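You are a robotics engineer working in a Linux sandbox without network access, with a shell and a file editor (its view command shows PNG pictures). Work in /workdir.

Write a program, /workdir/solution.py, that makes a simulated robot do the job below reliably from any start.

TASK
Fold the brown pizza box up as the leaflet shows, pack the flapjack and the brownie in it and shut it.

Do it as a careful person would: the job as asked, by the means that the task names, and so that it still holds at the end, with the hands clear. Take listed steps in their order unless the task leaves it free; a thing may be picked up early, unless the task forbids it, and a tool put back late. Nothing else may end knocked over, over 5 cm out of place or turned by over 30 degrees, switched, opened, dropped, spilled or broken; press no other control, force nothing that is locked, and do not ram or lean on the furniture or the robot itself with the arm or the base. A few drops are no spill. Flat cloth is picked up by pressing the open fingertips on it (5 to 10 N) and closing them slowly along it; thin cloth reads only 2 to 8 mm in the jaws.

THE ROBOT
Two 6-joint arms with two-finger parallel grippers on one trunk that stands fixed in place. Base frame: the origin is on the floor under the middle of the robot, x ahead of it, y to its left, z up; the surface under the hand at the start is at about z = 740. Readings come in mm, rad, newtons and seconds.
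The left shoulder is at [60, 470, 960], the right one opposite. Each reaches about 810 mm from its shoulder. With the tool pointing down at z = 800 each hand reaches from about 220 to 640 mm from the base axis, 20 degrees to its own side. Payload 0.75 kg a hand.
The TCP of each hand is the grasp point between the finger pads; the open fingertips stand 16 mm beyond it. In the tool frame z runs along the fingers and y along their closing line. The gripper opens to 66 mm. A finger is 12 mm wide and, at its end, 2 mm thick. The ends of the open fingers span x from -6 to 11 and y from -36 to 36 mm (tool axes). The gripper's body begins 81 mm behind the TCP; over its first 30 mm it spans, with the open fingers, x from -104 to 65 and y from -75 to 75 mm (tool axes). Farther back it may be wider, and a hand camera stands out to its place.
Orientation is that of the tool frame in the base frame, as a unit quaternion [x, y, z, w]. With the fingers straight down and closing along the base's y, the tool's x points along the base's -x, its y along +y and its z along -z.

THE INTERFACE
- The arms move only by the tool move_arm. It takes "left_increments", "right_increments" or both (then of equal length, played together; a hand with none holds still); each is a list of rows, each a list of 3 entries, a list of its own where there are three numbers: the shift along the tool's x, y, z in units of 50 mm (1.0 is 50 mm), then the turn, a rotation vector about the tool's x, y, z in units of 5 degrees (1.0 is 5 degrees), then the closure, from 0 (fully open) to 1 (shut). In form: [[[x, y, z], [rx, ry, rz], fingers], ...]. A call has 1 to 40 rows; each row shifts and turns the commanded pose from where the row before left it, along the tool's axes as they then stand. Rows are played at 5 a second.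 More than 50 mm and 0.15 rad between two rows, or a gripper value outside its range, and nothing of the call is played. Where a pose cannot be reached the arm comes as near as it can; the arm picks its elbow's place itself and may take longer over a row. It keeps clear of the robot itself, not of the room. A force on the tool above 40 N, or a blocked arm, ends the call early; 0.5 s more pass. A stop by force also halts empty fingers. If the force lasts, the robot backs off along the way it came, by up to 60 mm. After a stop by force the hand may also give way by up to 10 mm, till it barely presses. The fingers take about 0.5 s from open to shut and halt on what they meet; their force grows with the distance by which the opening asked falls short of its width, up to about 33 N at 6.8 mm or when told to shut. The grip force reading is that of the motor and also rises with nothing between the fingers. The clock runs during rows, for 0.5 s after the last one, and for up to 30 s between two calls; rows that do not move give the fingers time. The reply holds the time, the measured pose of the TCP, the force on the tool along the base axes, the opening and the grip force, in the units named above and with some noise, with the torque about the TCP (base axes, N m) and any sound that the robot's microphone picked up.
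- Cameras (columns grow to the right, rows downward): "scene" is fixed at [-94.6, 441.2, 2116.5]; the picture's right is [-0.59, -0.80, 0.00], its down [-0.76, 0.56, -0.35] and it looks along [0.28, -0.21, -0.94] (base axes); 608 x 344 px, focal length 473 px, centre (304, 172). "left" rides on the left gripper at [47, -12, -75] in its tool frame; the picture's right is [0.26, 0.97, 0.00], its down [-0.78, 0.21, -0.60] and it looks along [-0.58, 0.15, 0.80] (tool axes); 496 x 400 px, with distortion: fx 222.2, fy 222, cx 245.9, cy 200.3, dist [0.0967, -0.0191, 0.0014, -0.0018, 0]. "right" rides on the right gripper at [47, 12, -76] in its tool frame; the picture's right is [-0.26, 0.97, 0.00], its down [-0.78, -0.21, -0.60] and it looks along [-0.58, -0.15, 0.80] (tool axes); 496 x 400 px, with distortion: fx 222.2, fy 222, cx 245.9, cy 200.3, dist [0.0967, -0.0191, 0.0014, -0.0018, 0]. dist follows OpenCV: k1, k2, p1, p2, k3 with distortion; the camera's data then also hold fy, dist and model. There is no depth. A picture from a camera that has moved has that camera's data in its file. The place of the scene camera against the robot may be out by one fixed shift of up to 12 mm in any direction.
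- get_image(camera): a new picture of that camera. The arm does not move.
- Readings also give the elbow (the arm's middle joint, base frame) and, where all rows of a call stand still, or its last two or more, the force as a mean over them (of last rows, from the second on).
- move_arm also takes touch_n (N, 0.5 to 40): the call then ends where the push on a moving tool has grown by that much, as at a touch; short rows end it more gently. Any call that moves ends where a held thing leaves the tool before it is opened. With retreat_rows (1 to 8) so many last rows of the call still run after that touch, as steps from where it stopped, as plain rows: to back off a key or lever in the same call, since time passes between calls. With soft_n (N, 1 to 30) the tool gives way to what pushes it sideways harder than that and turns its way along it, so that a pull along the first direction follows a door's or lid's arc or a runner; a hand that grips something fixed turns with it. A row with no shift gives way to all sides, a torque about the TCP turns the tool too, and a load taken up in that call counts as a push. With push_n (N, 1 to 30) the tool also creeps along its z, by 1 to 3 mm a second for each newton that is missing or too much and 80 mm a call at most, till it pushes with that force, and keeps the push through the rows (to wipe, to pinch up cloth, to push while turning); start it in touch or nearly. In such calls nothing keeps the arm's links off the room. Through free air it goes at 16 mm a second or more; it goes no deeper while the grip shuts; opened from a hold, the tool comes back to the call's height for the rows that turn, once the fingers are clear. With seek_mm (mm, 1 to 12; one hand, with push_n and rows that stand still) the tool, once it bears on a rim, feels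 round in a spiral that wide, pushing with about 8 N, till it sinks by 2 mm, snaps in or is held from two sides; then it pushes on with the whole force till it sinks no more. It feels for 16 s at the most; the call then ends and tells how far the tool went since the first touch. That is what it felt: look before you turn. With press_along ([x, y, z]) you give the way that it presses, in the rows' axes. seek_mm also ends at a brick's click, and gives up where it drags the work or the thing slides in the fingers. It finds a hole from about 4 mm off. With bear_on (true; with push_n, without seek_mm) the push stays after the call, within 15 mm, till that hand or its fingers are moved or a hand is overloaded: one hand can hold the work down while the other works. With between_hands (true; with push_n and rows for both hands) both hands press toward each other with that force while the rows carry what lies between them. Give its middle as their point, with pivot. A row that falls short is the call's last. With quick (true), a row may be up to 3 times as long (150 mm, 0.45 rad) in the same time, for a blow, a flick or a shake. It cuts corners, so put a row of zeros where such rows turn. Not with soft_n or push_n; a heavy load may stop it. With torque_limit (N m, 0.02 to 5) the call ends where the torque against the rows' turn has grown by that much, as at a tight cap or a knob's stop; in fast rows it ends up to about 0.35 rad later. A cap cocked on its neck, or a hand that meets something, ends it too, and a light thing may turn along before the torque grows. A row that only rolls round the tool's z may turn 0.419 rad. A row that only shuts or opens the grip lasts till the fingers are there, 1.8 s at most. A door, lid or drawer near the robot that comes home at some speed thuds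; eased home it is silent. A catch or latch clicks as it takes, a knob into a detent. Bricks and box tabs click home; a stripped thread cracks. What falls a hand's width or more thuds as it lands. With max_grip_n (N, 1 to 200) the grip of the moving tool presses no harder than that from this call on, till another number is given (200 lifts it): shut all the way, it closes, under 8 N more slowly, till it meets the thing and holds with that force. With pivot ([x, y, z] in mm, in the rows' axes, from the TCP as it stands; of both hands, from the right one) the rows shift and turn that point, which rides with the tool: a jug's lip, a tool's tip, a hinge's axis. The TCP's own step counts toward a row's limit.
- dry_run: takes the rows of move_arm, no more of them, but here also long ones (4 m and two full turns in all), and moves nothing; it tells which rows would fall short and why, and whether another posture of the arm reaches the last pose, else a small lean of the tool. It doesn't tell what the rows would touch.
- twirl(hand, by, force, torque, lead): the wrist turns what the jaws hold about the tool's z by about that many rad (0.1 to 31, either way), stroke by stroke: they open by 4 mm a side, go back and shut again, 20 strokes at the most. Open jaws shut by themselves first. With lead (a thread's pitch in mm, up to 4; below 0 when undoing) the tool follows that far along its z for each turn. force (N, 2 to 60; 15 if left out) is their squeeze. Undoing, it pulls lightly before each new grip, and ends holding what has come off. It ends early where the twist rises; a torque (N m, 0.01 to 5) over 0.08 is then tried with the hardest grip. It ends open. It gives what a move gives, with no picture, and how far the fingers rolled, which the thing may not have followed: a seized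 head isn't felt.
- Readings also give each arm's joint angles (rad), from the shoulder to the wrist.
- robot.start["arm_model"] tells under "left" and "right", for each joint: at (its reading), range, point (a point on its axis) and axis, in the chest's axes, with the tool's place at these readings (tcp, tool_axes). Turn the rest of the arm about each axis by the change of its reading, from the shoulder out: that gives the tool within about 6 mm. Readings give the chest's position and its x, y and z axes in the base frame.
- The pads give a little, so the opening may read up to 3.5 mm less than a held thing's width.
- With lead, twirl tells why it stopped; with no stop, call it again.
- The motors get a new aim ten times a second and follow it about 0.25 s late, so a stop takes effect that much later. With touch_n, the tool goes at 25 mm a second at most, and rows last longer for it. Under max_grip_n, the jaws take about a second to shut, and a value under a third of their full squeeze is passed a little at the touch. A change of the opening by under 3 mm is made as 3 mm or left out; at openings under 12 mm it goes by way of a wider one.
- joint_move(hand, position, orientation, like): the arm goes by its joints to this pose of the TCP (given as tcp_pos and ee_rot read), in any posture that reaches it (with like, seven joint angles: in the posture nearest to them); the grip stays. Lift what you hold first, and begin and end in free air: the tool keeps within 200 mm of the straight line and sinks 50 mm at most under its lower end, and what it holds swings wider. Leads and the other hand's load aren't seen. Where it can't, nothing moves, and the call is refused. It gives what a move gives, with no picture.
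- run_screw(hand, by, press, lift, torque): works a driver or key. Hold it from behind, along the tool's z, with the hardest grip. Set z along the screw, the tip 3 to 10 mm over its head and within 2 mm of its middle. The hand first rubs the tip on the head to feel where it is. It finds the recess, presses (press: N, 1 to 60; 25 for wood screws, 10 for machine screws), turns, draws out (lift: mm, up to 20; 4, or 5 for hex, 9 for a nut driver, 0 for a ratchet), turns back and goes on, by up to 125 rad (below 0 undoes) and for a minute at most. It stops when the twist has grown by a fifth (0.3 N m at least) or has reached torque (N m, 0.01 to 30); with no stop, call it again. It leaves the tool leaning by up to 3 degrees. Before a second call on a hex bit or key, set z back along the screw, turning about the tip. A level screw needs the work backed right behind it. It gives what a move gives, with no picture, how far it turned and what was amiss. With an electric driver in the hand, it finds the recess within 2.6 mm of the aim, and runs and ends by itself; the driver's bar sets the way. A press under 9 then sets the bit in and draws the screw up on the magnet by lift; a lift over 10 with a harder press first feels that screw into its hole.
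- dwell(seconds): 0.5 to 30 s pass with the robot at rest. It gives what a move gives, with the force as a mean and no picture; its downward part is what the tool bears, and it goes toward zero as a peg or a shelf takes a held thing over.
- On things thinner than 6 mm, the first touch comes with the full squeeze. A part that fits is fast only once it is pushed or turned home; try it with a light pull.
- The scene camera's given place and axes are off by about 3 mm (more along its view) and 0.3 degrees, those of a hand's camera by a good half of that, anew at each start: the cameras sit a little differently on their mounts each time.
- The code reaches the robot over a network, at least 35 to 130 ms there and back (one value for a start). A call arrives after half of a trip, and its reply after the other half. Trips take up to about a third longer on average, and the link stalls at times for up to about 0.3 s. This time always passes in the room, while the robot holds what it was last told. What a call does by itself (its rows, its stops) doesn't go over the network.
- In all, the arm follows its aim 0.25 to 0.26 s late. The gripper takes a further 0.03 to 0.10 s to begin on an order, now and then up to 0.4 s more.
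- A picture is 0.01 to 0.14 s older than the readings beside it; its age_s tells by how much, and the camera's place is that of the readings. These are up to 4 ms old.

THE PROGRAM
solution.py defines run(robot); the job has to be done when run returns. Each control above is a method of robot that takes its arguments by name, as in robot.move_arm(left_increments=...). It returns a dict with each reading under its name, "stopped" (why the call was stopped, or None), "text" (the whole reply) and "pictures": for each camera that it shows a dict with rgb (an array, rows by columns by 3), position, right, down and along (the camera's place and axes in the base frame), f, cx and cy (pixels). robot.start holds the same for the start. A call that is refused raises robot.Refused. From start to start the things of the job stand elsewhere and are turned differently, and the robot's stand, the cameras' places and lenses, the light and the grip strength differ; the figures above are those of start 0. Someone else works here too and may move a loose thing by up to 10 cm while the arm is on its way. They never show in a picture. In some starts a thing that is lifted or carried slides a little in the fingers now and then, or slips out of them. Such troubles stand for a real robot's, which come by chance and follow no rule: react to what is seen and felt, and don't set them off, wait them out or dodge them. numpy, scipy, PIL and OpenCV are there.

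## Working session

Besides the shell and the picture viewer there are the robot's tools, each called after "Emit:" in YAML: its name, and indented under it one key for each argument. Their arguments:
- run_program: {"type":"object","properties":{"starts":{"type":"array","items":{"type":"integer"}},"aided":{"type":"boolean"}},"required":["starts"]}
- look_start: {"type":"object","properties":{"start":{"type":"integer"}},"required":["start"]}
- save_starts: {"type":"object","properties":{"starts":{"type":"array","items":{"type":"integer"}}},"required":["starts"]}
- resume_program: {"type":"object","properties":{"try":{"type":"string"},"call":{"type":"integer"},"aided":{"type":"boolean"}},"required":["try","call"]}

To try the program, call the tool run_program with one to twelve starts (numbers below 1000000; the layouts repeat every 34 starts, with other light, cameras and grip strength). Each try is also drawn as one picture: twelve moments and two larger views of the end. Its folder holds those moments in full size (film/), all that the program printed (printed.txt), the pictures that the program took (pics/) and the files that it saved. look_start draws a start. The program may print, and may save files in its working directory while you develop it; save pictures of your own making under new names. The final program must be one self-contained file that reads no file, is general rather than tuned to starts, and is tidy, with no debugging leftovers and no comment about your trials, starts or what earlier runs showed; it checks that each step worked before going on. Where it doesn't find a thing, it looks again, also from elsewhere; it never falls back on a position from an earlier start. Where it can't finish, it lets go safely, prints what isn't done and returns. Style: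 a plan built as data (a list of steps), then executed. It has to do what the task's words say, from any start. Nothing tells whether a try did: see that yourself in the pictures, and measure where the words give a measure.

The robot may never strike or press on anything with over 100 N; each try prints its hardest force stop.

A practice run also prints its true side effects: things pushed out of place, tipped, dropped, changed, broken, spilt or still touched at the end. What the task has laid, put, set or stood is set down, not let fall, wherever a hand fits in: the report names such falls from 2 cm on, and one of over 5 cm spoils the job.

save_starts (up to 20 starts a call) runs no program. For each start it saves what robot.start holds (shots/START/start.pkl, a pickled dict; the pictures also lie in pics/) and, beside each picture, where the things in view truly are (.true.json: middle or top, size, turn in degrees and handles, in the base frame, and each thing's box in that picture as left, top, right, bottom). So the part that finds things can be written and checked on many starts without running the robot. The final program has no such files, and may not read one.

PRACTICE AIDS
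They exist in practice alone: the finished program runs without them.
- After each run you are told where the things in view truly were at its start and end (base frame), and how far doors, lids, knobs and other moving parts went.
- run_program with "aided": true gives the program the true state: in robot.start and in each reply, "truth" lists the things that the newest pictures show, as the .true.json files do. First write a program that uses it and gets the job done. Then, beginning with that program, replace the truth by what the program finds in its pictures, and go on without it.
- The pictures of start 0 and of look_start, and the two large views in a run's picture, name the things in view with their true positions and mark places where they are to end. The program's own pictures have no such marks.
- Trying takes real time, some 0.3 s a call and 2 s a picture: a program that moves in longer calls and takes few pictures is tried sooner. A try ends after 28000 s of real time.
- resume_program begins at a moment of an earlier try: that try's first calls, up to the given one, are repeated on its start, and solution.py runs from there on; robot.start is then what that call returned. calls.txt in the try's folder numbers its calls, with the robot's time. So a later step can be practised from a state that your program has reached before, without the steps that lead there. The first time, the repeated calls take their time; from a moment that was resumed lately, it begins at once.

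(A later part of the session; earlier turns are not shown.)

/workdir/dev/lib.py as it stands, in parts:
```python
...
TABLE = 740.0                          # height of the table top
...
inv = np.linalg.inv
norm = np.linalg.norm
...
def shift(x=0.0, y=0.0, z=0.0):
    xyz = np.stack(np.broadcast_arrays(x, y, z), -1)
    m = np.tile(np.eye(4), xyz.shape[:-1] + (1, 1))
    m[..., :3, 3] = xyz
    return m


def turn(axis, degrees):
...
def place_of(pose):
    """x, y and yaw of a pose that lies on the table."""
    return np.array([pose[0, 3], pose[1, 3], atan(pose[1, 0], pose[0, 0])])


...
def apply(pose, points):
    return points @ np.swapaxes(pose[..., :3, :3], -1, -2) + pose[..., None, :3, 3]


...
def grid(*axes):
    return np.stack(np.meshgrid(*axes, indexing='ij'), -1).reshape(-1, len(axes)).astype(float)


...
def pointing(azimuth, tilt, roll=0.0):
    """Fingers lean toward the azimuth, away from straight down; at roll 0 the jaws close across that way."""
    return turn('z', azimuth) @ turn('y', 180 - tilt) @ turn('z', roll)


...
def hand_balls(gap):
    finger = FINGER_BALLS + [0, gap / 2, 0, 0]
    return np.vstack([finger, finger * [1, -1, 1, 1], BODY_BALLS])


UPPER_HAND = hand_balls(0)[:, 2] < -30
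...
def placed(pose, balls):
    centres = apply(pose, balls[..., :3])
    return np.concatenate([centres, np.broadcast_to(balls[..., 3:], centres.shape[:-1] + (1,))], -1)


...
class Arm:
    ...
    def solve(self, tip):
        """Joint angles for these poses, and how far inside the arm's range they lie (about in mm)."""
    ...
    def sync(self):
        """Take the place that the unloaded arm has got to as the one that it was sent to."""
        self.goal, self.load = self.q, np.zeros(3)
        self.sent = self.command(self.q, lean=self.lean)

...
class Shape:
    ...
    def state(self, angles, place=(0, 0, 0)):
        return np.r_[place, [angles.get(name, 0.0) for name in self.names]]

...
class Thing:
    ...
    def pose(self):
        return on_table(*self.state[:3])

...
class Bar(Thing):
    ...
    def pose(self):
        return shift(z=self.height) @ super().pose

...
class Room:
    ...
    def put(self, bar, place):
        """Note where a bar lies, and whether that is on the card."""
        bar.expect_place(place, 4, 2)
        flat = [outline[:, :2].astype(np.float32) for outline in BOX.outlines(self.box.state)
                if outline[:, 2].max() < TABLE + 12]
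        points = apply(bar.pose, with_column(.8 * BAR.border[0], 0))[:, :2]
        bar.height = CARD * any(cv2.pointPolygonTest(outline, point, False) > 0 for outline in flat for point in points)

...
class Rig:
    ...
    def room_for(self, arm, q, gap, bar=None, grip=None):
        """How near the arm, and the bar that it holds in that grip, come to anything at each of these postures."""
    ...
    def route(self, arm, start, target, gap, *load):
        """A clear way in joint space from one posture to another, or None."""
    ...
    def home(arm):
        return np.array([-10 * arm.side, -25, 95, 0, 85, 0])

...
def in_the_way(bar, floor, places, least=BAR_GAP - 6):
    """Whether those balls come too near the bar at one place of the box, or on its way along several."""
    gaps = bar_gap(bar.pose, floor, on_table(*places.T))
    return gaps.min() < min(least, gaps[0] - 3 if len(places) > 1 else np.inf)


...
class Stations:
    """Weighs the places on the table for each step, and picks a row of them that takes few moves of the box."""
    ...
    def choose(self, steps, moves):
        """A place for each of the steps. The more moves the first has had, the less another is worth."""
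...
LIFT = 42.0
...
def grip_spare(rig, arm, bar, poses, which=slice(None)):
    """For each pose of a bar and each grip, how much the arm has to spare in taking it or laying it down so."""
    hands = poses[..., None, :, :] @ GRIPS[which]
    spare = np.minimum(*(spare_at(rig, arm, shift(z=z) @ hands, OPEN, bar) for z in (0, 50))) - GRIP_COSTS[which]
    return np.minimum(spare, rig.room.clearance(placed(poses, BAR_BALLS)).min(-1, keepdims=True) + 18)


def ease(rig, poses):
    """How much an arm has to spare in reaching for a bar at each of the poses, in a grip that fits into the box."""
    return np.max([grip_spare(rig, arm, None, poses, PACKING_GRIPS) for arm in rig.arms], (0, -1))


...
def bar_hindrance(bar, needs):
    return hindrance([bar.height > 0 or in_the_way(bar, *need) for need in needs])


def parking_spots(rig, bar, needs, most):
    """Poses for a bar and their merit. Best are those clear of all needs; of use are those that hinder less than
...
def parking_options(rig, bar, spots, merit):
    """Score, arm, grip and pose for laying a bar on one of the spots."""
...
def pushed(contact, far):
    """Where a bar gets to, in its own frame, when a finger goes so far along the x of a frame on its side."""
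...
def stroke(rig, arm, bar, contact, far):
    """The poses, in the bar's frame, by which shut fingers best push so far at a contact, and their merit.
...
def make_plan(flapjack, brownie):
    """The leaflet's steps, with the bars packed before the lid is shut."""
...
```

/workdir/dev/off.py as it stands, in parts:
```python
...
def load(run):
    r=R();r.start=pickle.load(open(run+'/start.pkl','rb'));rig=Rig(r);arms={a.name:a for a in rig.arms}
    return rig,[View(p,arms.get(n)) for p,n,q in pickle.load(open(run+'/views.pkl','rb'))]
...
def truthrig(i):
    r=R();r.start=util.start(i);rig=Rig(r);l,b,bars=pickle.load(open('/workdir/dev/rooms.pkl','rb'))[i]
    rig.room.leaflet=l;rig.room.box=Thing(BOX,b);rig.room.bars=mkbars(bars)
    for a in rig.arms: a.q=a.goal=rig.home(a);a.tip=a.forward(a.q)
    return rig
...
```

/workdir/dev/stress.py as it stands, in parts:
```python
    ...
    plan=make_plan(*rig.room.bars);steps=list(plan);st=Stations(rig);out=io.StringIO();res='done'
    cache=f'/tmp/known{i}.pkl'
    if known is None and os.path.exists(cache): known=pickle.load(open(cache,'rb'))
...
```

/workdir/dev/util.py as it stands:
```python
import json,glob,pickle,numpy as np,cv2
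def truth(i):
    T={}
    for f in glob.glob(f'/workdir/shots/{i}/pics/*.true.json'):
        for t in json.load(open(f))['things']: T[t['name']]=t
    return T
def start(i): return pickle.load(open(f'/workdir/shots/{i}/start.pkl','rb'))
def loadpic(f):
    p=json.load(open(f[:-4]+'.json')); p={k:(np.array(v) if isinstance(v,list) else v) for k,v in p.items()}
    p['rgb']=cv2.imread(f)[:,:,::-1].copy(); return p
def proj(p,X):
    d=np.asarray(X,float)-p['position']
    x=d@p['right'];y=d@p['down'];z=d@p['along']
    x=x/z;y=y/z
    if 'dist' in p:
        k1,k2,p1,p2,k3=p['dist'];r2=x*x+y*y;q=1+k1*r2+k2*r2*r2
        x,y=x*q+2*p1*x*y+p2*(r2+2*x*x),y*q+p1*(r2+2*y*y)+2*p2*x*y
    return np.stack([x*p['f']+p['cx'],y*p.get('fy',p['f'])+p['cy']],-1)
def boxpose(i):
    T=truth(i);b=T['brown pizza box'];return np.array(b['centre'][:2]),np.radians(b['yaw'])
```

View /tmp/m.png

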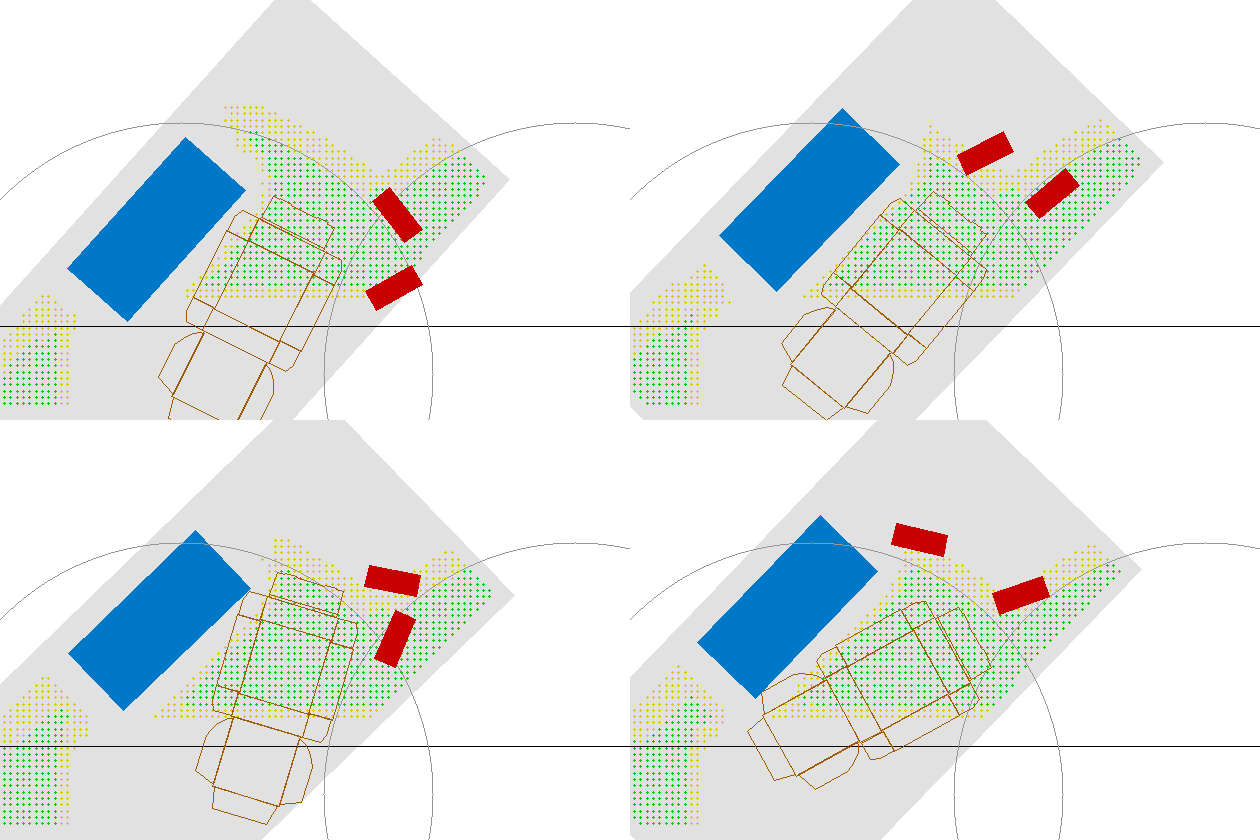

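```bash
cd /workdir; cat > /tmp/t2.py <<'E'
from off import *
import time
i=9
rig=truthrig(i)
for a in rig.arms: a.sync()
rig.room.put(rig.room.bars[0],[258,-36,-151]);rig.room.put(rig.room.bars[1],[439,-43,-49])
plan=make_plan(*rig.room.bars);st=Stations(rig)
known=pickle.load(open(f'/tmp/known{i}.pkl','rb'));st.known={(s,None):k for s,k in zip(plan,known)}
row=st.choose(plan,0)
for s,r in zip(plan,row): print(s.title,r.round())
needs=st.needs(plan,row)
for bar in rig.room.bars:
    h=bar_hindrance(bar,needs);print(bar.name,h,[int(in_the_way(bar,*n)) for n in needs])
    spots,merit=parking_spots(rig,bar,needs,h/2)
    print(len(spots))
    for k in np.argsort(-merit)[:400:25]: print(place_of(spots[k]).round(),merit[k].round(1))
    opts=sorted(parking_options(rig,bar,spots,merit),key=lambda o:-o[0])
    print(len(opts))
    for sc,arm,grip,t in opts[:12]:
        start,end=(arm.solve(shift(z=LIFT)@p@grip)[0] for p in (bar.pose,t))
        print(round(sc,1),arm.name,place_of(t).round(),t[2,3],rig.route(arm,start,end,0,bar,grip) is not None, rig.room_for(arm,np.array([start,end]),0,bar,grip))
E
./py /tmp/t2.py
```

```text
fold up the right wall [420. 150.  47.]
fold up the left wall [500. -60. -25.]
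fold in the right front ear [500. -60. -25.]
fold in the left front ear [420.   0.  23.]
fold in the right back ear [420.   0.  23.]
fold in the left back ear [420.   0.  23.]
fold up the front wall [420.   0.  23.]
roll the inner wall over and lock it [440. -60. -25.]
fold up the right wing [580.  30.  79.]
fold up the left wing [580.  30.  79.]
fold up the flap [440. -60.  31.]
raise the lid [320.  30.   7.]
pack the flapjack [320.  30.   7.]
pack the brownie [320.  30.   7.]
shut the lid [320.  30.   7.]
flapjack 0.5999813341800875 [0, 0, 0, 0, 0, 0, 0, 0, 0, 0, 0, 0, 1, 1, 1, 0, 0, 1, 1, 1, 1, 1]
473
[-10. 740.   0.] 37.0
[ 20. 890.   0.] 37.0
[ 50. 830.  30.] 37.0
[ 80. 770.  60.] 37.0
[ 80. 890. 150.] 37.0
[140. 740.   0.] 37.0
[170. 830.  60.] 37.0
[ 20. 830.   0.] 37.0
[560. 230.  90.] 29.2
[530. 140.   0.] 29.0
[590. 140.  30.] 28.8
[650. 230.  60.] 28.8
[620. 290. 150.] 28.3
[620. 260.  30.] 26.7
[351. 259.  93.] 25.8
[338. 232. 153.] 25.2
103
29.2 left [ 140.  830. -120.] 740.0 False [ 1.8 19.5]
29.0 left [140. 770. -90.] 740.0 False [ 1.8 13. ]
29.0 left [110. 770. -90.] 740.0 False [ 1.8 19.5]
28.9 left [140. 800. -90.] 740.0 False [ 1.8 14.5]
28.9 left [ 110.  860. -120.] 740.0 False [ 1.8 17.3]
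28.9 left [110. 800. -90.] 740.0 False [ 1.8 26.4]
28.2 right [ 290.   20. -120.] 740.0 True [ 1.8 26.4]
28.2 right [ 290.   20. -120.] 740.0 True [ 1.8 26.4]
28.2 right [ 290.   20. -120.] 740.0 True [ 1.8 26.4]
28.2 right [ 290.   20. -120.] 740.0 True [ 1.8 26.4]
28.2 right [ 290.   20. -120.] 740.0 True [ 1.8 26.4]
28.2 right [ 290.   20. -120.] 740.0 True [ 1.8 26.4]
brownie 104.63404002799871 [1, 1, 1, 1, 1, 0, 1, 1, 1, 1, 0, 1, 0, 1, 1, 1, 1, 0, 1, 1, 1, 1]
677
[-10. 740.   0.] 37.0
[ 50. 860.  60.] 37.0
[ 80. 800. 120.] 37.0
[110. 770. 150.] 37.0
[140. 800.  30.] 37.0
[-10. 770.  90.] 37.0
[ 20. 890. 120.] 37.0
[-10. 890.   0.] 37.0
[440.  50. 150.] 29.2
[500. 110.   0.] 29.2
[440. -10.  60.] 28.8
[560.  80.  30.] 28.8
[620. 260. 120.] 28.8
[380. -40.  30.] 28.8
[470.  50.  30.] 28.7
[650. 260.  30.] 28.3
36
28.5 right [410.  20. -60.] 740.0 True [26.4 26.4]
28.5 right [410.  20. -60.] 740.0 True [26.4 26.4]
28.4 right [410.  20. -30.] 740.0 True [26.4 26.4]
28.4 right [410.  20. -30.] 740.0 True [26.4 26.4]
28.3 right [380.  20. -60.] 740.0 True [26.4 26.4]
28.3 right [380.  20. -60.] 740.0 True [26.4 26.4]
28.3 right [410.  50. -60.] 740.0 True [26.4 26.4]
28.2 right [380.  20. -30.] 740.0 True [26.4 26.4]
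28.2 right [380.  20. -30.] 740.0 True [26.4 26.4]
28.2 right [440.  50. -30.] 740.0 True [26.4 26.4]
28.2 right [410. -10. -30.] 740.0 True [26.4 26.4]
28.1 right [410. -10. -30.] 740.0 True [26.4 26.4]
```

```bash
cd /workdir; cat >> /tmp/t2.py <<'E'
bar=rig.room.bars[0]
h=bar_hindrance(bar,needs)
spots,merit=parking_spots(rig,bar,needs,h/2)
opts=[o for o in sorted(parking_options(rig,bar,spots,merit),key=lambda o:-o[0]) if o[1].name=='left']
for sc,arm,grip,t in opts[:30]:
    start,end=(arm.solve(shift(z=LIFT)@p@grip)[0] for p in (bar.pose,t))
    t0=time.time();r=rig.route(arm,start,end,0,bar,grip)
    print(round(sc,1),place_of(t).round(),start.round(),end.round(),r is not None,round(time.time()-t0,1), rig.route(arm,start,rig.home(arm),0,bar,grip) is not None,rig.route(arm,rig.home(arm),end,0,bar,grip) is not None, rig.room_for(arm,rig.home(arm)[None],0,bar,grip))
E
./py /tmp/t2.py | tail -30
```

```text
28.3 right [410.  50. -60.] 740.0 True [26.4 26.4]
28.2 right [380.  20. -30.] 740.0 True [26.4 26.4]
28.2 right [380.  20. -30.] 740.0 True [26.4 26.4]
28.2 right [440.  50. -30.] 740.0 True [26.4 26.4]
28.2 right [410. -10. -30.] 740.0 True [26.4 26.4]
28.1 right [410. -10. -30.] 740.0 True [26.4 26.4]
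29.2 [ 140.  830. -120.] [-68.  40.  61.  -1.  89.  -7.] [ 71.   0. 138.  15.  41.  90.] False 4.7 True True [127.7]
29.0 [140. 770. -90.] [-68.  40.  61.  -1.  89.  -7.] [ 68.  -4. 146.  14.  43.  58.] False 4.5 True True [127.7]
29.0 [110. 770. -90.] [-68.  40.  61.  -1.  89.  -7.] [ 73.  -6. 148.  15.  41.  62.] False 4.4 True True [127.7]
28.9 [140. 800. -90.] [-68.  40.  61.  -1.  89.  -7.] [ 70.  -1. 140.  13.  45.  60.] False 4.4 True True [127.7]
28.9 [ 110.  860. -120.] [-68.  40.  61.  -1.  89.  -7.] [ 77.   3. 133.  14.  42.  96.] False 4.1 True True [127.7]
28.9 [110. 800. -90.] [-68.  40.  61.  -1.  89.  -7.] [ 75.  -2. 142.  14.  44.  64.] False 4.0 True True [127.7]
27.9 [170. 740.   0.] [-68.  40.  61.  -1.  89.  -7.] [ 71.  -4. 145.  -4.  49. -16.] False 3.9 True True [127.7]
27.9 [ 50. 920. 150.] [-68.  40.  61.  -1.  89.  -7.] [  94.    8.  124.   -9.   40. -140.] False 3.8 True True [127.7]
27.8 [-10. 830. 120.] [-68.  40.  61.  -1.  89.  -7.] [107.  -0. 139. -15.  40. -91.] False 3.6 True True [127.7]
27.8 [ 50. 800.  90.] [-68.  40.  61.  -1.  89.  -7.] [ 99.  -3. 144. -15.  42. -70.] False 3.8 True True [127.7]
27.8 [140. 740.   0.] [-68.  40.  61.  -1.  89.  -7.] [ 76.  -5. 146.  -3.  48. -12.] False 3.9 True True [127.7]
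27.8 [ 20. 920. 150.] [-68.  40.  61.  -1.  89.  -7.] [  98.    8.  123.   -9.   41. -135.] False 3.7 True True [127.7]
27.1 [ 170.  800. -150.] [-69.  30.  81.   0.  69.  -8.] [ 71.  -2. 141.  -0.  41. 131.] False 4.0 True True [133.9]
26.8 [ 140.  830. -150.] [-69.  30.  81.   0.  69.  -8.] [ 77.   0. 136.  -0.  43. 137.] False 4.0 True True [133.9]
26.8 [ 110.  830. -150.] [-69.  30.  81.   0.  69.  -8.] [ 82.  -0. 138.  -0.  43. 142.] False 3.8 True True [133.9]
26.8 [  80.  830. -150.] [-69.  30.  81.   0.  69.  -8.] [ 86.  -1. 138.  -0.  42. 146.] False 3.9 True True [133.9]
26.7 [  50.  830. -150.] [-69.  30.  81.   0.  69.  -8.] [ 91.  -1. 139.  -0.  42. 151.] False 3.8 True True [133.9]
26.6 [  20.  830. -150.] [-69.  30.  81.   0.  69.  -8.] [ 96.  -0. 138.  -0.  42. 156.] False 3.8 True True [133.9]
25.9 [170. 770. 120.] [-69.  30.  81.   0.  69.  -8.] [  70.   -6.  148.    0.   38. -140.] False 4.0 True True [133.9]
25.8 [110. 830. 150.] [-69.  30.  81.   0.  69.  -8.] [  82.   -0.  138.    0.   42. -158.] False 4.0 True True [133.9]
25.8 [ 80. 830. 150.] [-69.  30.  81.   0.  69.  -8.] [  87.   -1.  138.    0.   42. -153.] False 3.9 True True [133.9]
25.7 [ 50. 830. 150.] [-69.  30.  81.   0.  69.  -8.] [  92.   -1.  139.    0.   42. -148.] False 3.8 True True [133.9]
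25.7 [ 20. 830. 150.] [-69.  30.  81.   0.  69.  -8.] [  97.   -0.  138.    0.   42. -143.] False 3.8 True True [133.9]
25.7 [170. 800. 120.] [-69.  30.  81.   0.  69.  -8.] [  72.   -2.  141.    0.   41. -138.] False 3.8 True True [133.9]
```

```bash
cd /workdir; cat /tmp/stress/{8_1,13_1,21_2,23_4,27_4}.txt | grep -v "^==\|slide" | uniq | head -90; cat > /tmp/t3.py <<'E'
from off import *
R=pickle.load(open('/workdir/dev/rooms.pkl','rb'))
for i in range(34):
    rig=truthrig(i)
    s=''
    for b in rig.room.bars:
        d=min(norm(b.state[:2]-a.shoulder[:2]) for a in rig.arms)
        deep,along,_=apply(inv(rig.room.leaflet),b.pose[None,:3,3])[0]
        s+=f' {b.state[:3].round()} d={d:.0f} r={norm(b.state[:2]):.0f} tab=({deep:.0f},{along:.0f}) e={ease(rig,b.pose):.0f} any={max(grip_spare(rig,a,b,b.pose).max() for a in rig.arms):.0f} |'
    print(i,s)
E
./py /tmp/t3.py
```

```text
  seek flapjack [ 461. -112.  170.]
  seek brownie [634. 107.  41.]
  park flapjack [410. -40. 180.] True
  park flapjack [290. 710. 180.] False
  moved brownie [647.  69.  32.]
  nudge brownie [610.  36.  63.]
  seek brownie [606.  32.  56.]
  cannot brownie [606.  32.  56.] False
pack the brownie: moved
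pack the brownie: no place on the table to pack the brownie
  seek flapjack [544. -54.  35.]
  seek brownie [624. 120.  -1.]
  cannot flapjack [544. -54.  35.] False
  nudge flapjack [493.  20.  35.]
  seek flapjack [483.  14.  32.]
  park flapjack [260. 740.  30.] False
  cannot brownie [624. 120.  -1.] False
  moved brownie [697. 137. -24.]
  seek brownie [698. 138. -25.]
  slip [ 360.  457. -127.]
  cannot brownie [698. 138. -25.] False
fold up the right wall: moved
pack the flapjack: slip
pack the brownie: no place on the table to pack the brownie
  seek flapjack [ 530.  -33. -163.]
  seek brownie [671. 217. 168.]
  park flapjack [ 260.  740. -150.] False
  moved brownie [731. 234. 174.]
  cannot brownie [731. 234. 174.] False
pack the brownie: moved
pack the brownie: no place on the table to pack the brownie
  seek flapjack [428. -42.  65.]
  seek brownie [561. -37. 170.]
  park flapjack [260. 770.  60.] False
  moved brownie [645. -49. 184.]
  seek brownie [645. -52. 185.]
  cannot brownie [645. -52. 185.] False
  nudge brownie [ 637.   37. -175.]
  seek brownie [ 636.   25. -180.]
  cannot brownie [ 636.   25. -180.] False
fold up the right wall: moved
fold up the right wing: a bar is in the way
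  seek flapjack [483.   4. 100.]
  seek brownie [574. 157. -43.]
  park flapjack [170. 770.  90.] False
  moved brownie [663. 184. -20.]
  seek brownie [666. 185. -22.]
  cannot brownie [666. 185. -22.] False
fold up the right wall: moved
pack the brownie: no place on the table to pack the brownie
0  [475. -83.  42.] d=567 r=482 tab=(-96,-391) e=23 any=23 | [ 370. -205. -156.] d=408 r=423 tab=(-200,-513) e=25 any=25 |
1  [ 399. -146. -160.] d=469 r=425 tab=(-395,-330) e=25 any=25 | [634. 119.  34.] d=673 r=645 tab=(-41,-309) e=-13 any=6 |
2  [ 318. -188.  -95.] d=382 r=369 tab=(-342,-328) e=24 any=24 | [ 556. -246.  -80.] d=544 r=608 tab=(-104,-386) e=25 any=25 |
3  [ 328. -304.  114.] d=315 r=447 tab=(-312,-440) e=24 any=24 | [ 611. -190. -136.] d=618 r=640 tab=(-29,-326) e=-6 any=-5 |
4  [ 490. -105. -140.] d=564 r=501 tab=(-311,-413) e=25 any=25 | [586.  55.  27.] d=670 r=589 tab=(-129,-371) e=-8 any=11 |
5  [ 287. -102.    3.] d=432 r=305 tab=(-367,-372) e=25 any=25 | [ 480. -168.   93.] d=517 r=509 tab=(-173,-433) e=25 any=25 |
6  [ 262. -291. -142.] d=270 r=392 tab=(-338,-441) e=11 any=22 | [ 516. -238. -152.] d=512 r=568 tab=(-84,-388) e=25 any=25 |
7  [ 506.  -31. -117.] d=626 r=507 tab=(-343,-430) e=-2 any=22 | [ 658.  119. -102.] d=693 r=669 tab=(-130,-431) e=-23 any=7 |
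8  [ 451. -115.  170.] d=528 r=465 tab=(-368,-372) e=25 any=25 | [641. 104.  41.] d=687 r=649 tab=(-79,-357) e=-22 any=5 |
9  [ 265.  -37. -150.] d=479 r=268 tab=(-419,-275) e=23 any=23 | [439. -45. -52.] d=569 r=441 tab=(-309,-409) e=24 any=24 |
10  [ 467. -126.   70.] d=533 r=484 tab=(-332,-482) e=25 any=25 | [560.  26.  89.] d=669 r=561 tab=(-159,-441) e=-21 any=7 |
11  [589. -71.   7.] d=663 r=593 tab=(-261,-525) e=-30 any=-25 | [598. 106. -87.] d=650 r=607 tab=(-134,-402) e=4 any=19 |
12  [ 257. -355. -143.] d=228 r=438 tab=(-307,-447) e=11 any=22 | [ 443. -264.  -76.] d=435 r=516 tab=(-121,-356) e=25 any=25 |
13  [552. -57.  36.] d=642 r=555 tab=(-311,-421) e=-42 any=-2 | [621. 117.   0.] d=663 r=632 tab=(-136,-356) e=-27 any=-17 |
14  [319. -83.  93.] d=466 r=330 tab=(-251,-383) e=25 any=25 | [ 489. -136.  -51.] d=544 r=508 tab=(-81,-436) e=25 any=25 |
15  [ 570.  -89. -129.] d=637 r=577 tab=(-278,-422) e=-24 any=-21 | [ 635.  138. -120.] d=664 r=650 tab=(-64,-323) e=-2 any=15 |
16  [ 329. -164.  -96.] d=407 r=368 tab=(-327,-456) e=25 any=25 | [ 504. -155. -126.] d=544 r=527 tab=(-152,-447) e=25 any=25 |
17  [250. -48.  -3.] d=463 r=255 tab=(-410,-348) e=-7 any=-7 | [ 527. -109.    0.] d=590 r=538 tab=(-133,-409) e=23 any=23 |
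18  [ 313. -178.   60.] d=386 r=360 tab=(-260,-485) e=24 any=24 | [447. -33. 126.] d=584 r=448 tab=(-126,-340) e=24 any=24 |
19  [ 318. -128.  136.] d=428 r=343 tab=(-250,-339) e=25 any=25 | [ 525. -103.  -87.] d=592 r=535 tab=(-44,-314) e=24 any=24 |
20  [ 230. -237.   90.] d=288 r=330 tab=(-390,-387) e=2 any=2 | [ 457. -251.  156.] d=453 r=521 tab=(-163,-401) e=25 any=25 |
21  [ 534.  -30. -161.] d=647 r=535 tab=(-285,-406) e=-22 any=9 | [665. 211. 167.] d=658 r=698 tab=(-21,-333) e=-51 any=-50 |
22  [ 221. -338.   59.] d=208 r=404 tab=(-360,-410) e=-11 any=-11 | [ 404. -273.   59.] d=396 r=488 tab=(-176,-348) e=25 any=25 |
23  [430. -40.  67.] d=567 r=432 tab=(-326,-374) e=24 any=24 | [568. -34. 169.] d=669 r=569 tab=(-223,-466) e=-21 any=9 |
24  [387. -24.  71.] d=553 r=388 tab=(-325,-328) e=25 any=25 | [ 613. -176.  118.] d=626 r=638 tab=(-99,-480) e=23 any=23 |
25  [546. -65.  53.] d=633 r=550 tab=(-296,-499) e=-22 any=-4 | [ 598.  102. -139.] d=652 r=607 tab=(-143,-415) e=13 any=15 |
26  [ 314. -159.  150.] d=402 r=352 tab=(-338,-343) e=25 any=25 | [ 439. -249.  -54.] d=439 r=505 tab=(-213,-433) e=25 any=25 |
27  [471.   1. 101.] d=624 r=471 tab=(-296,-435) e=19 any=22 | [567. 161. -42.] d=594 r=589 tab=(-116,-387) e=9 any=9 |
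28  [ 257. -177.  -92.] d=353 r=312 tab=(-383,-445) e=24 any=24 | [ 427.  -96. -170.] d=524 r=438 tab=(-213,-364) e=25 any=25 |
29  [ 264. -317.  109.] d=255 r=413 tab=(-299,-428) e=23 any=23 | [ 488. -258.  -17.] d=478 r=552 tab=(-76,-365) e=25 any=25 |
30  [ 332. -333.  157.] d=305 r=470 tab=(-230,-500) e=24 any=24 | [ 516. -157.   83.] d=553 r=539 tab=(-46,-324) e=25 any=25 |
31  [518.  56.  14.] d=617 r=521 tab=(-269,-397) e=23 any=23 | [ 611.  117. -174.] d=654 r=622 tab=(-160,-418) e=-21 any=2 |
32  [ 357.  -34. -137.] d=528 r=359 tab=(-332,-386) e=25 any=25 | [ 496.   30. -174.] d=619 r=497 tab=(-187,-434) e=22 any=22 |
33  [ 325. -251. -125.] d=344 r=411 tab=(-371,-299) e=24 any=24 | [ 436. -408. -123.] d=381 r=597 tab=(-260,-456) e=24 any=24 |
```

```bash
cd /workdir; cat > /tmp/t4.py <<'E'
from off import *
import time
CON=[(h,half,along) for h in range(0,360,90) for half,along in (grid([62.5],(-14,0,14)) if h%180 else grid([26],(-50,-25,0,25,50)))]
def anyease(rig,p): return max(grip_spare(rig,a,None,p).max() for a in rig.arms)
for i,p in [(8,(647,69,32)),(8,(606,32,56)),(13,(698,138,-25)),(21,(731,234,174)),(27,(666,185,-22)),(23,(645,-52,185)),(23,(636,25,180))]:
    rig=truthrig(i);bar=rig.room.bars[1];rig.room.bars=[bar];rig.room.put(bar,p);rig.room.box.state[:3]=(300,100,70)
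    print(i,p,'ease',ease(rig,bar.pose).round(),'any',anyease(rig,bar.pose).round(),[round(norm(bar.state[:2]-a.shoulder[:2])) for a in rig.arms])
    out=[]
    for h,half,along in CON:
        c=turn('z',h)@shift(-half,along)
        for far in (30,60,90):
            mv=bar.pose@pushed(c,far)
            for arm in rig.arms:
                m,line=stroke(rig,arm,bar,c,far)
                if m>-np.inf: out.append((ease(rig,mv).round(),anyease(rig,mv).round(),arm.name,h,along,far,m.round(),place_of(mv).round()))
    for o in sorted(out,key=lambda o:-max(o[0],o[1]-8))[:5]: print('    ',*o)
E
./py /tmp/t4.py
```

```text
8 (647, 69, 32) ease -43.0 any -1.0 [711, 797]
     -21.0 9.0 left 180 0.0 90 -7.0 [571.  21.  32.]
     -25.0 6.0 left 180 -25.0 90 3.0 [593.  22.  68.]
     -31.0 6.0 left 180 0.0 30 -7.0 [622.  53.  32.]
     -22.0 5.0 left 180 0.0 60 -7.0 [596.  37.  32.]
     -31.0 4.0 left 180 -50.0 90 9.0 [609.  40.  77.]
8 (606, 32, 56) ease -26.0 any -5.0 [700, 742]
     -27.0 5.0 left 0 -25.0 90 -7.0 [637.  97.  92.]
     -22.0 5.0 left 180 -25.0 90 11.0 [575. -33.  92.]
     -36.0 4.0 left 180 -25.0 30 12.0 [596.   9.  66.]
     -34.0 3.0 left 180 -50.0 90 13.0 [583. -10. 101.]
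     -34.0 3.0 left 180 0.0 60 3.0 [572. -18.  56.]
13 (698, 138, -25) ease -120.0 any -120.0 [719, 881]
     -122.0 -59.0 left 270 0.0 90 -3.0 [660.  56. -25.]
     -120.0 -85.0 left 270 0.0 60 -2.0 [673.  84. -25.]
     -117.0 -97.0 left 270 -14.0 90 -4.0 [676.  55. -10.]
     -118.0 -105.0 left 270 -14.0 60 -1.0 [682.  82. -17.]
     -117.0 -108.0 left 90 14.0 90 -2.0 [748. 208. -40.]
21 (731, 234, 174) ease -99.0 any -96.0 [711, 973]
     -97.0 -76.0 left 180 -50.0 30 -2.0 [ 748.  237. -172.]
     -110.0 -95.0 left 180 -25.0 30 0.0 [ 756.  236. -176.]
     -105.0 -105.0 left 270 14.0 30 -3.0 [738. 262. 170.]
     -107.0 -107.0 left 270 14.0 90 -6.0 [755. 317. 159.]
     -110.0 -110.0 left 270 14.0 60 -4.0 [746. 290. 166.]
27 (666, 185, -22) ease -70.0 any -70.0 [670, 892]
     16.0 16.0 left 180 0.0 90 -7.0 [583. 219. -22.]
     -18.0 -18.0 left 180 0.0 60 -7.0 [610. 207. -22.]
     -40.0 -40.0 left 180 0.0 30 -7.0 [638. 196. -22.]
     -71.0 -34.0 left 0 50.0 90 -4.0 [708. 163. -67.]
     -66.0 -38.0 left 0 -50.0 60 3.0 [698. 179.   7.]
23 (645, -52, 185) ease -85.0 any -59.0 [784, 719]
     -74.0 -34.0 right 270 0.0 90 -7.0 [ 637.   38. -175.]
     -79.0 -35.0 right 270 -14.0 60 -4.0 [ 631.    4. -167.]
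     -93.0 -47.0 right 270 0.0 60 -1.0 [ 640.    8. -175.]
     -130.0 -53.0 right 180 -50.0 60 -0.0 [ 676.  -42. -146.]
     -99.0 -53.0 right 270 -14.0 30 1.0 [ 638.  -23. -171.]
23 (636, 25, 180) ease -85.0 any -49.0 [728, 759]
     -82.0 -34.0 right 180 -50.0 30 -5.0 [ 653.   30. -166.]
     -111.0 -39.0 left 180 50.0 60 -2.0 [668.  18. 151.]
     -80.0 -44.0 left 90 0.0 60 -3.0 [636. -35. 180.]
     -90.0 -46.0 left 90 14.0 30 -0.0 [632.  -4. 176.]
     -78.0 -50.0 right 270 14.0 30 -4.0 [640.  54. 176.]
```

```bash
cd /workdir; cat > /tmp/t5.py <<'E'
from off import *
rig=truthrig(23);a=rig.arms[1];print(a.hand[:3,3],a.upper,a.fore,a.shoulder)
for tilt in (0,20,32,40,48,56,60,64):
    d=np.arange(500,850);out=[]
    for roll in (0,90,180,270):
        P=shift(a.shoulder[0]+d,a.shoulder[1],748)@pointing(0,tilt,roll)
        s=a.solve(P)[1];b=placed(P[0],hand_balls(0));out.append((d[s>-1].max() if (s>-1).any() else 0,round((b[:,2]-b[:,3])[UPPER_HAND].min()-TABLE)))
    print(tilt,out)
E
./py /tmp/t5.py; grep -l "not where it was" runs/0[67]*/log.txt | wc -l; ls runs | grep -c "^0[67]"; grep -h -i "moved\|someone" runs/0[67]*/*.txt | head
```

```text
[  5.    0.  215.8] 305.86318837022543 299.9821828042459 [  60. -470.  960.]
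0 [(np.int64(594), 37), (np.int64(599), 37), (0, 37), (np.int64(599), 37)]
20 [(np.int64(667), 36), (np.int64(671), 32), (0, 33), (np.int64(671), 32)]
32 [(np.int64(704), 33), (np.int64(707), 27), (0, 28), (np.int64(707), 27)]
40 [(np.int64(724), 30), (np.int64(727), 23), (0, 18), (np.int64(727), 23)]
48 [(0, 24), (0, 17), (0, -6), (0, 17)]
56 [(0, 9), (0, 0), (0, -30), (0, 0)]
60 [(0, 1), (0, -9), (0, -42), (0, -9)]
64 [(0, -7), (0, -18), (0, -54), (0, -18)]
17
61
```

```bash
cd /workdir; cat dev/tail.py | head -80; for f in $(grep -l "not where it was" runs/0[67]*/log.txt); do echo $f; grep -B3 -A0 "not where it was" $f | cut -c1-170 | head -8; done | head -120
```

```text
# ======================================================== development only
import pickle, base64, time, traceback, io
np.set_printoptions(precision=0, suppress=True, linewidth=200)
LOG = open('log.txt', 'w')
REF = {'': (0, 0), 'right side': (86.5, 0), 'left side': (-86.5, 0), 'back wall': (0, 91.5), 'front wall': (0, -91.5)}
SHORT = {'right side': 'RS', 'left side': 'LS', 'right back ear': 'rb', 'left back ear': 'lb', 'right front ear': 'rf', 'left front ear': 'lf', 'front wall': 'FW', 'wall top': 'WT', 'inner wall': 'IW', 'back wall': 'BW', 'lid': 'LID', 'lid flap': 'FL', 'right lid wing': 'rw', 'left lid wing': 'lw'}
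MINE = {'right wall': 'RS', 'left wall': 'LS', 'flap': 'FL', 'right wing': 'rw', 'left wing': 'lw'}
class Proxy:
    def __init__(s, robot, calls=0):
        s.robot, s.calls, s.last, s.start, s.truth, s.old = robot, calls, robot.start, robot.start, None, {}
        s.known, s.place, s.said = [], np.full(3, np.nan), []
    def __getattr__(s, name):
        def call(**kw):
            s.calls += 1
            reply = getattr(s.robot, name)(**kw)
            s.last = {**s.last, **reply}
            if reply.get('truth'):
                s.truth = reply['truth']; place = true_place_now()
                if np.isfinite(place).all(): s.place = place
                s.truth = list({x['name']: x for x in s.known + reply['truth']}.values()); s.known = s.truth
            if reply.get('stopped'): log('  STOPPED', reply['stopped'])
            for line in reply.get('text', '').splitlines():
                if not line.startswith(('time', 'left_', 'right_', 'chest', 'stopped in', 'left joints allow', 'right joints allow')) and name != 'get_image' and line.strip() and line not in s.said: log('  >', line[:200]); s.said += [line] * ('heard' not in line)
            return reply
        return call
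P = None
def log(*a): print(f"[{P.calls} {P.last['time_s']:.0f}s]", *a, file=LOG, flush=True)
def true_place(): return P.place
def true_place_now():
    t = {x['name'][16:]: x for x in P.truth or [] if x['name'].startswith('brown pizza box')}
    A = np.array([REF[k] for k in REF if k in t]); B = np.array([t[k].get('pivot', t[k]['centre'])[:2] for k in REF if k in t])
    if len(A) < 2: return np.full(3, np.nan)
    a = A - A.mean(0); b = B - B.mean(0); ang = atan((a[:, 0] * b[:, 1] - a[:, 1] * b[:, 0]).sum(), (a * b).sum())
    return np.r_[B.mean(0) - turn('z', ang)[:2, :2] @ A.mean(0), ang]
def true_angles():
    t = {x['name'][16:]: x for x in P.truth or [] if x['name'].startswith('brown pizza box')}
    return {SHORT[k]: t[k]['now'] for k in SHORT if k in t}
def changes():
    now = true_angles(); now.update(zip(('x', 'y', 'yaw'), true_place()))
    for x in P.truth or []:
        if x['name'] in ('flapjack', 'brownie'): now.update({x['name'][0] + k: v for k, v in zip(('x', 'y', 'z', 'yaw', 'tilt'), [*x['centre'], x['yaw'], x['tilt']])})
        if x['name'] == 'brown pizza box': now['tilt'] = x['tilt']
    out = {k: v for k, v in now.items() if abs(v - P.old.get(k, 0)) > 1.5}
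    P.old.update(out)
    return ' '.join(f'{k}={v:.0f}' for k, v in out.items())
def belief(rig):
    b = rig.room.box; t = true_angles(); mine = {MINE.get(k) or SHORT.get(k): v for k, v in b.angles.items()}
    if not t: return f'{b.state[:3]} ' + ' '.join(f'{k}={v:.0f}' for k, v in mine.items() if k and abs(v) > 3)
    return f'err {b.state[:3] - true_place()} ' + ' '.join(f'{k}:{mine[k]:.0f}/{v:.0f}' for k, v in t.items() if abs(mine[k] - v) > 2.5)
def wrap_fn(owner, name, before=None, after=None):
    f = getattr(owner, name) if owner else globals()[name]
    def g(*a, **k):
        if before: before(*a, **k)
        try: r = f(*a, **k)
        except Trouble as t:
            if not getattr(t, 'logged', 0): log(f'  TROUBLE in {name}: {t}', changes()); t.logged = 1
            raise
        if after: after(r, *a, **k)
        return r
    setattr(owner, name, g) if owner else globals().__setitem__(name, g)
def force(arm): return np.array(P.last[arm.name + '_wrist_force'])
def after_play(r, h, beat, *a, **k):
    if VERBOSE: log(f'   {h.arm.name[0]} {beat} lag{h.lag} F{h.frame[:3, :3].T @ force(h.arm)} w{h.arm.width:.0f}', f'H{a[0].lag} {h.frame[:3, :3].T @ force(a[0].arm)}' if a and beat in ('flick', 'tuck', 'roll') else '', changes())
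wrap_fn(Hand, 'play', after=after_play)
wrap_fn(Hand, 'come')
wrap_fn(Hand, 'hold_down', after=lambda r, h, *a, **k: VERBOSE and log(f'   held F{force(h.arm)} load{h.arm.load}', changes()))
wrap_fn(Crease, 'finger', after=lambda r, s, h: VERBOSE and log(f'    finger {np.array(r)} F{force(h.arm)}', changes()))
wrap_fn(Rig, 'confirm', after=lambda r, rig, arm, thing: VERBOSE and log(f'   {arm.name[0]} confirm', belief(rig) if thing.shape is BOX else thing.state[:3], changes()))
wrap_fn(Rig, 'withdraw')
def before_sync(a):
    if hasattr(a, 'sent'):
        v = to_vector(inv(a.sent) @ a.command(a.q, lean=a.lean))
        if norm(v[:3]) > 9: log('   sync', a.name, v)
wrap_fn(Arm, 'sync', before=before_sync)
wrap_fn(None, 'inspect', after=lambda r, rig, *a, **k: log('  inspect', belief(rig), '|', changes()))
wrap_fn(None, 'seek_bar', after=lambda r, rig, bar, *a: log('  seek_bar', bar.state[:3], changes()))
wrap_fn(None, 'seek_box', before=lambda *a: log('  seek_box'))
wrap_fn(None, 'park', after=lambda r, rig, bar, *s: log('  park at' if r else '  cannot-park', bar.state[:3], bar.handed_on, changes()))
runs/060_start12/log.txt
[376 1097s]   slid to [400. -30.  -8.] 
[380 1108s]   inspect err [-6.  1.  0.] rb:93/89 WT:63/80 rw:94/96 | 
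[380 1108s]   cast left spare 16 at [403. -30.  -8.]
[382 1115s]   TROUBLE in confirm: a thing is not where it was 
--
[463 1343s]   cast left spare 9 at [399. -28. -12.]
[466 1348s]    r confirm err [-6.  1.  1.] rb:93/89 WT:62/81 BW:90/83 LID:54/60 FL:63/-6 lw:88/91 
[467 1352s]    r take lag[3. 1. 3.] F[-2. -4.  7.] w2 FL=-0 x=408 y=-26 yaw=-11 fx=406 fy=-50 bx=421 by=13 byaw=-101
runs/061_start12/log.txt
[477 1408s]    l leave lag[ 0. -2.  1.] F[-1. -1. -2.] w0 
[483 1424s]   inspect err [ 7. 39.  1.] rb:93/90 FW:87/90 WT:62/82 BW:50/88 LID:15/94 FL:63/86 | 
[483 1424s]   cast left spare 11 at [405. -36. -16.]
[485 1431s]   TROUBLE in confirm: a thing is not where it was 
[489 1443s]   inspect err [ 7. 39.  1.] rb:93/90 FW:87/90 WT:62/82 BW:55/88 LID:18/94 FL:63/86 | 
[489 1443s]   cast left spare 12 at [405. -36. -16.]
[491 1450s]   TROUBLE in confirm: a thing is not where it was 
runs/062_start24/log.txt
[283 840s]    r confirm err [ 1.  1. -0.] rb:92/89 WT:67/80 
[284 843s]    r hold lag[-12.   8.  -8.] F[-1.  3. 10.] w0 BW=-3 LID=-6 x=386 yaw=22 tilt=27
[286 846s]    held F[-7. -9. 31.] load[  0.   0. -24.] 
[288 850s]   TROUBLE in confirm: a thing is not where it was 
--
[296 874s]    r confirm err [ 1.  2. -0.] rb:92/89 WT:67/80 
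[297 876s]    r hold lag[-8.  7. -5.] F[-1.  1. 11.] w0 BW=-3 LID=-5 x=386 yaw=22 tilt=27
[299 879s]    held F[-4. -2. 31.] load[  0.   0. -28.] 
runs/065_start1/log.txt
[76 208s]    again lag[-9.   1.4  0.9] F[12.1 -1.6  1.6] lead[-5.6 -1.3 -0.2 -0.6  1.  -0.9] | H lag[ 11.6 -15.4  -0.2] F[ 0.6  0.2 25.4] lead[ 0.2  2.1  1.5 -3.  -1.5 -0
[77 210s]    flick2 lag[-22.2   2.   -5.6] F[ 9.3 -1.5 -2.6] lead[-4.3 -2.  -0.6 -0.7  1.1 -0.5] | H lag[ 12.5 -16.7   0. ] F[-1.7 -0.1 24.9] lead[ 0.2  2.   1.6 -2.8 -1.
[78 212s]    back lag[ 2.4  1.2 -2.5] F[-0.1  0.9 -0.7] lead[-0.  -2.2 -1.7  0.4  0.6 -0.3] | H lag[ 0.4 -0.5 -0.3] F[ 1.5  0.7 30.5] lead[ 0.4  2.8  2.3 -3.3 -1.3  0. ] 
[80 212s]   TROUBLE in confirm: a thing is not where it was x=386 y=21
runs/069_start39/log.txt
[365 1046s]   inspect err [-6.  1.  0.] WT:66/80 | BW=28
[365 1046s] == 12 pack the flapjack
[365 1046s]   cast right spare 16 at [402. -27. -14.]
[367 1055s]   TROUBLE in confirm: a thing is not where it was fx=645 fy=-287
runs/070_start42/log.txt
[60 175s]   laid fx=262 fy=678 fz=748
[61 175s]    l confirm [261. 680.  -0.] 
[62 182s]   park at [261. 680.  -0.] False 
[64 188s]   TROUBLE in confirm: a thing is not where it was 
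runs/070_start45/log.txt
[55 174s]    r confirm [441. -14.  -0.] 
[56 178s]   park at [441. -14.  -0.] True 
[57 185s]    sync left [-4.  5.  8. -1. -0.  0.]
[58 185s]   TROUBLE in confirm: a thing is not where it was fx=525 fy=-26
runs/070_start47/log.txt
[59 190s]   park at [255. 743.  30.] False 
[59 190s]   cannot-park [622. 118.   0.] False 
[59 190s]   cannot-park [622. 118.   0.] False 
[61 198s]   TROUBLE in confirm: a thing is not where it was 
runs/077_start50/log.txt
[547 1591s]    l leave lag[-1. -1.  2.] F[ 1.  0. -1.] w0  
[557 1617s]   inspect err [13. 50. -0.] LS:94/91 rb:92/88 lb:92/89 WT:69/80 BW:51/47 LID:52/39 FL:61/79 | 
[557 1617s]   cast left spare 14 at [457.  52. -16.]
[559 1623s]   TROUBLE in confirm: a thing is not where it was 
[566 1644s]   inspect err [12. 48. -0.] LS:94/91 rb:92/88 lb:92/89 FW:87/90 WT:69/80 LID:54/39 FL:60/79 | 
[566 1644s]   cast left spare 13 at [456.  50. -16.]
[568 1650s]   TROUBLE in confirm: a thing is not where it was 
runs/077_start52/log.txt
[415 1125s]   inspect err [-3.  3. -0.] rb:94/89 lb:94/88 WT:67/81 | 
[418 1132s] == 13 pack the brownie
[418 1132s]   cast left spare 19 at [400. -28. -13.]
[420 1139s]   TROUBLE in confirm: a thing is not where it was bx=262 by=762 byaw=119
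runs/077_start53/log.txt
[358 1024s]   inspect err [-1. -0.  1.] rb:92/89 WT:69/80 | 
[358 1024s] == 12 pack the flapjack
[358 1024s]   cast right spare 16 at [402.  -2.  -3.]
[360 1030s]   TROUBLE in confirm: a thing is not where it was fx=296 fy=-340
runs/077_start56/log.txt
[407 1099s]   laid bx=389 by=-1 bz=751 byaw=-99
[411 1113s]   inspect err [1. 2. 0.] rb:91/88 lb:90/87 WT:64/82 | 
[414 1120s] == 13 pack the flapjack
[416 1124s]   TROUBLE in confirm: a thing is not where it was 
runs/077_start61/log.txt
[32 89s] survey err [-4. -4.  0.]  [array([469.,  -5., -79.]), array([565., 157., -44.])] x=327 y=270 yaw=62 fx=471 fz=748 fyaw=101 bx=567 by=161 bz=748 byaw=-42
[32 89s] == 0 fold up the right wall
[35 126s]    l confirm [464.  -4. -79.] 
[37 128s]   TROUBLE in confirm: a thing is not where it was fx=524 fy=-71
runs/078_start64/log.txt
[371 1160s] == 13 pack the brownie
[371 1160s]   cast right spare 25 at [395.   1.  -7.]
[373 1168s]    r confirm [ 561. -397.   90.] 
[375 1169s]   TROUBLE in confirm: a thing is not where it was bx=494 by=-378
runs/078_start66/log.txt
[399 1136s]    sync left [ 7. -2. -6.  0. -1.  1.]
[401 1140s] == 13 pack the brownie
[401 1140s]   cast left spare 24 at [296.  33.   1.]
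[403 1149s]   TROUBLE in confirm: a thing is not where it was bx=248 by=785
runs/078_start75/log.txt
[469 1344s]   inspect err [-5. -0. -0.] rb:92/84 lb:95/86 WT:55/81 IW:102/98 | 
[472 1351s] == 14 shut the lid
[472 1351s]   cast left spare 15 at [403.  95.  21.]
[475 1356s]   TROUBLE in confirm: a thing is not where it was 
runs/078_start81/log.txt
[33 99s]   cannot-park [552. -54.  36.] False 
[33 99s]   cannot-park [552. -54.  36.] False 
[34 133s]    sync left [-10.  -5.   1.   0.  -0.   0.]
[35 133s]   TROUBLE in confirm: a thing is not where it was 
```

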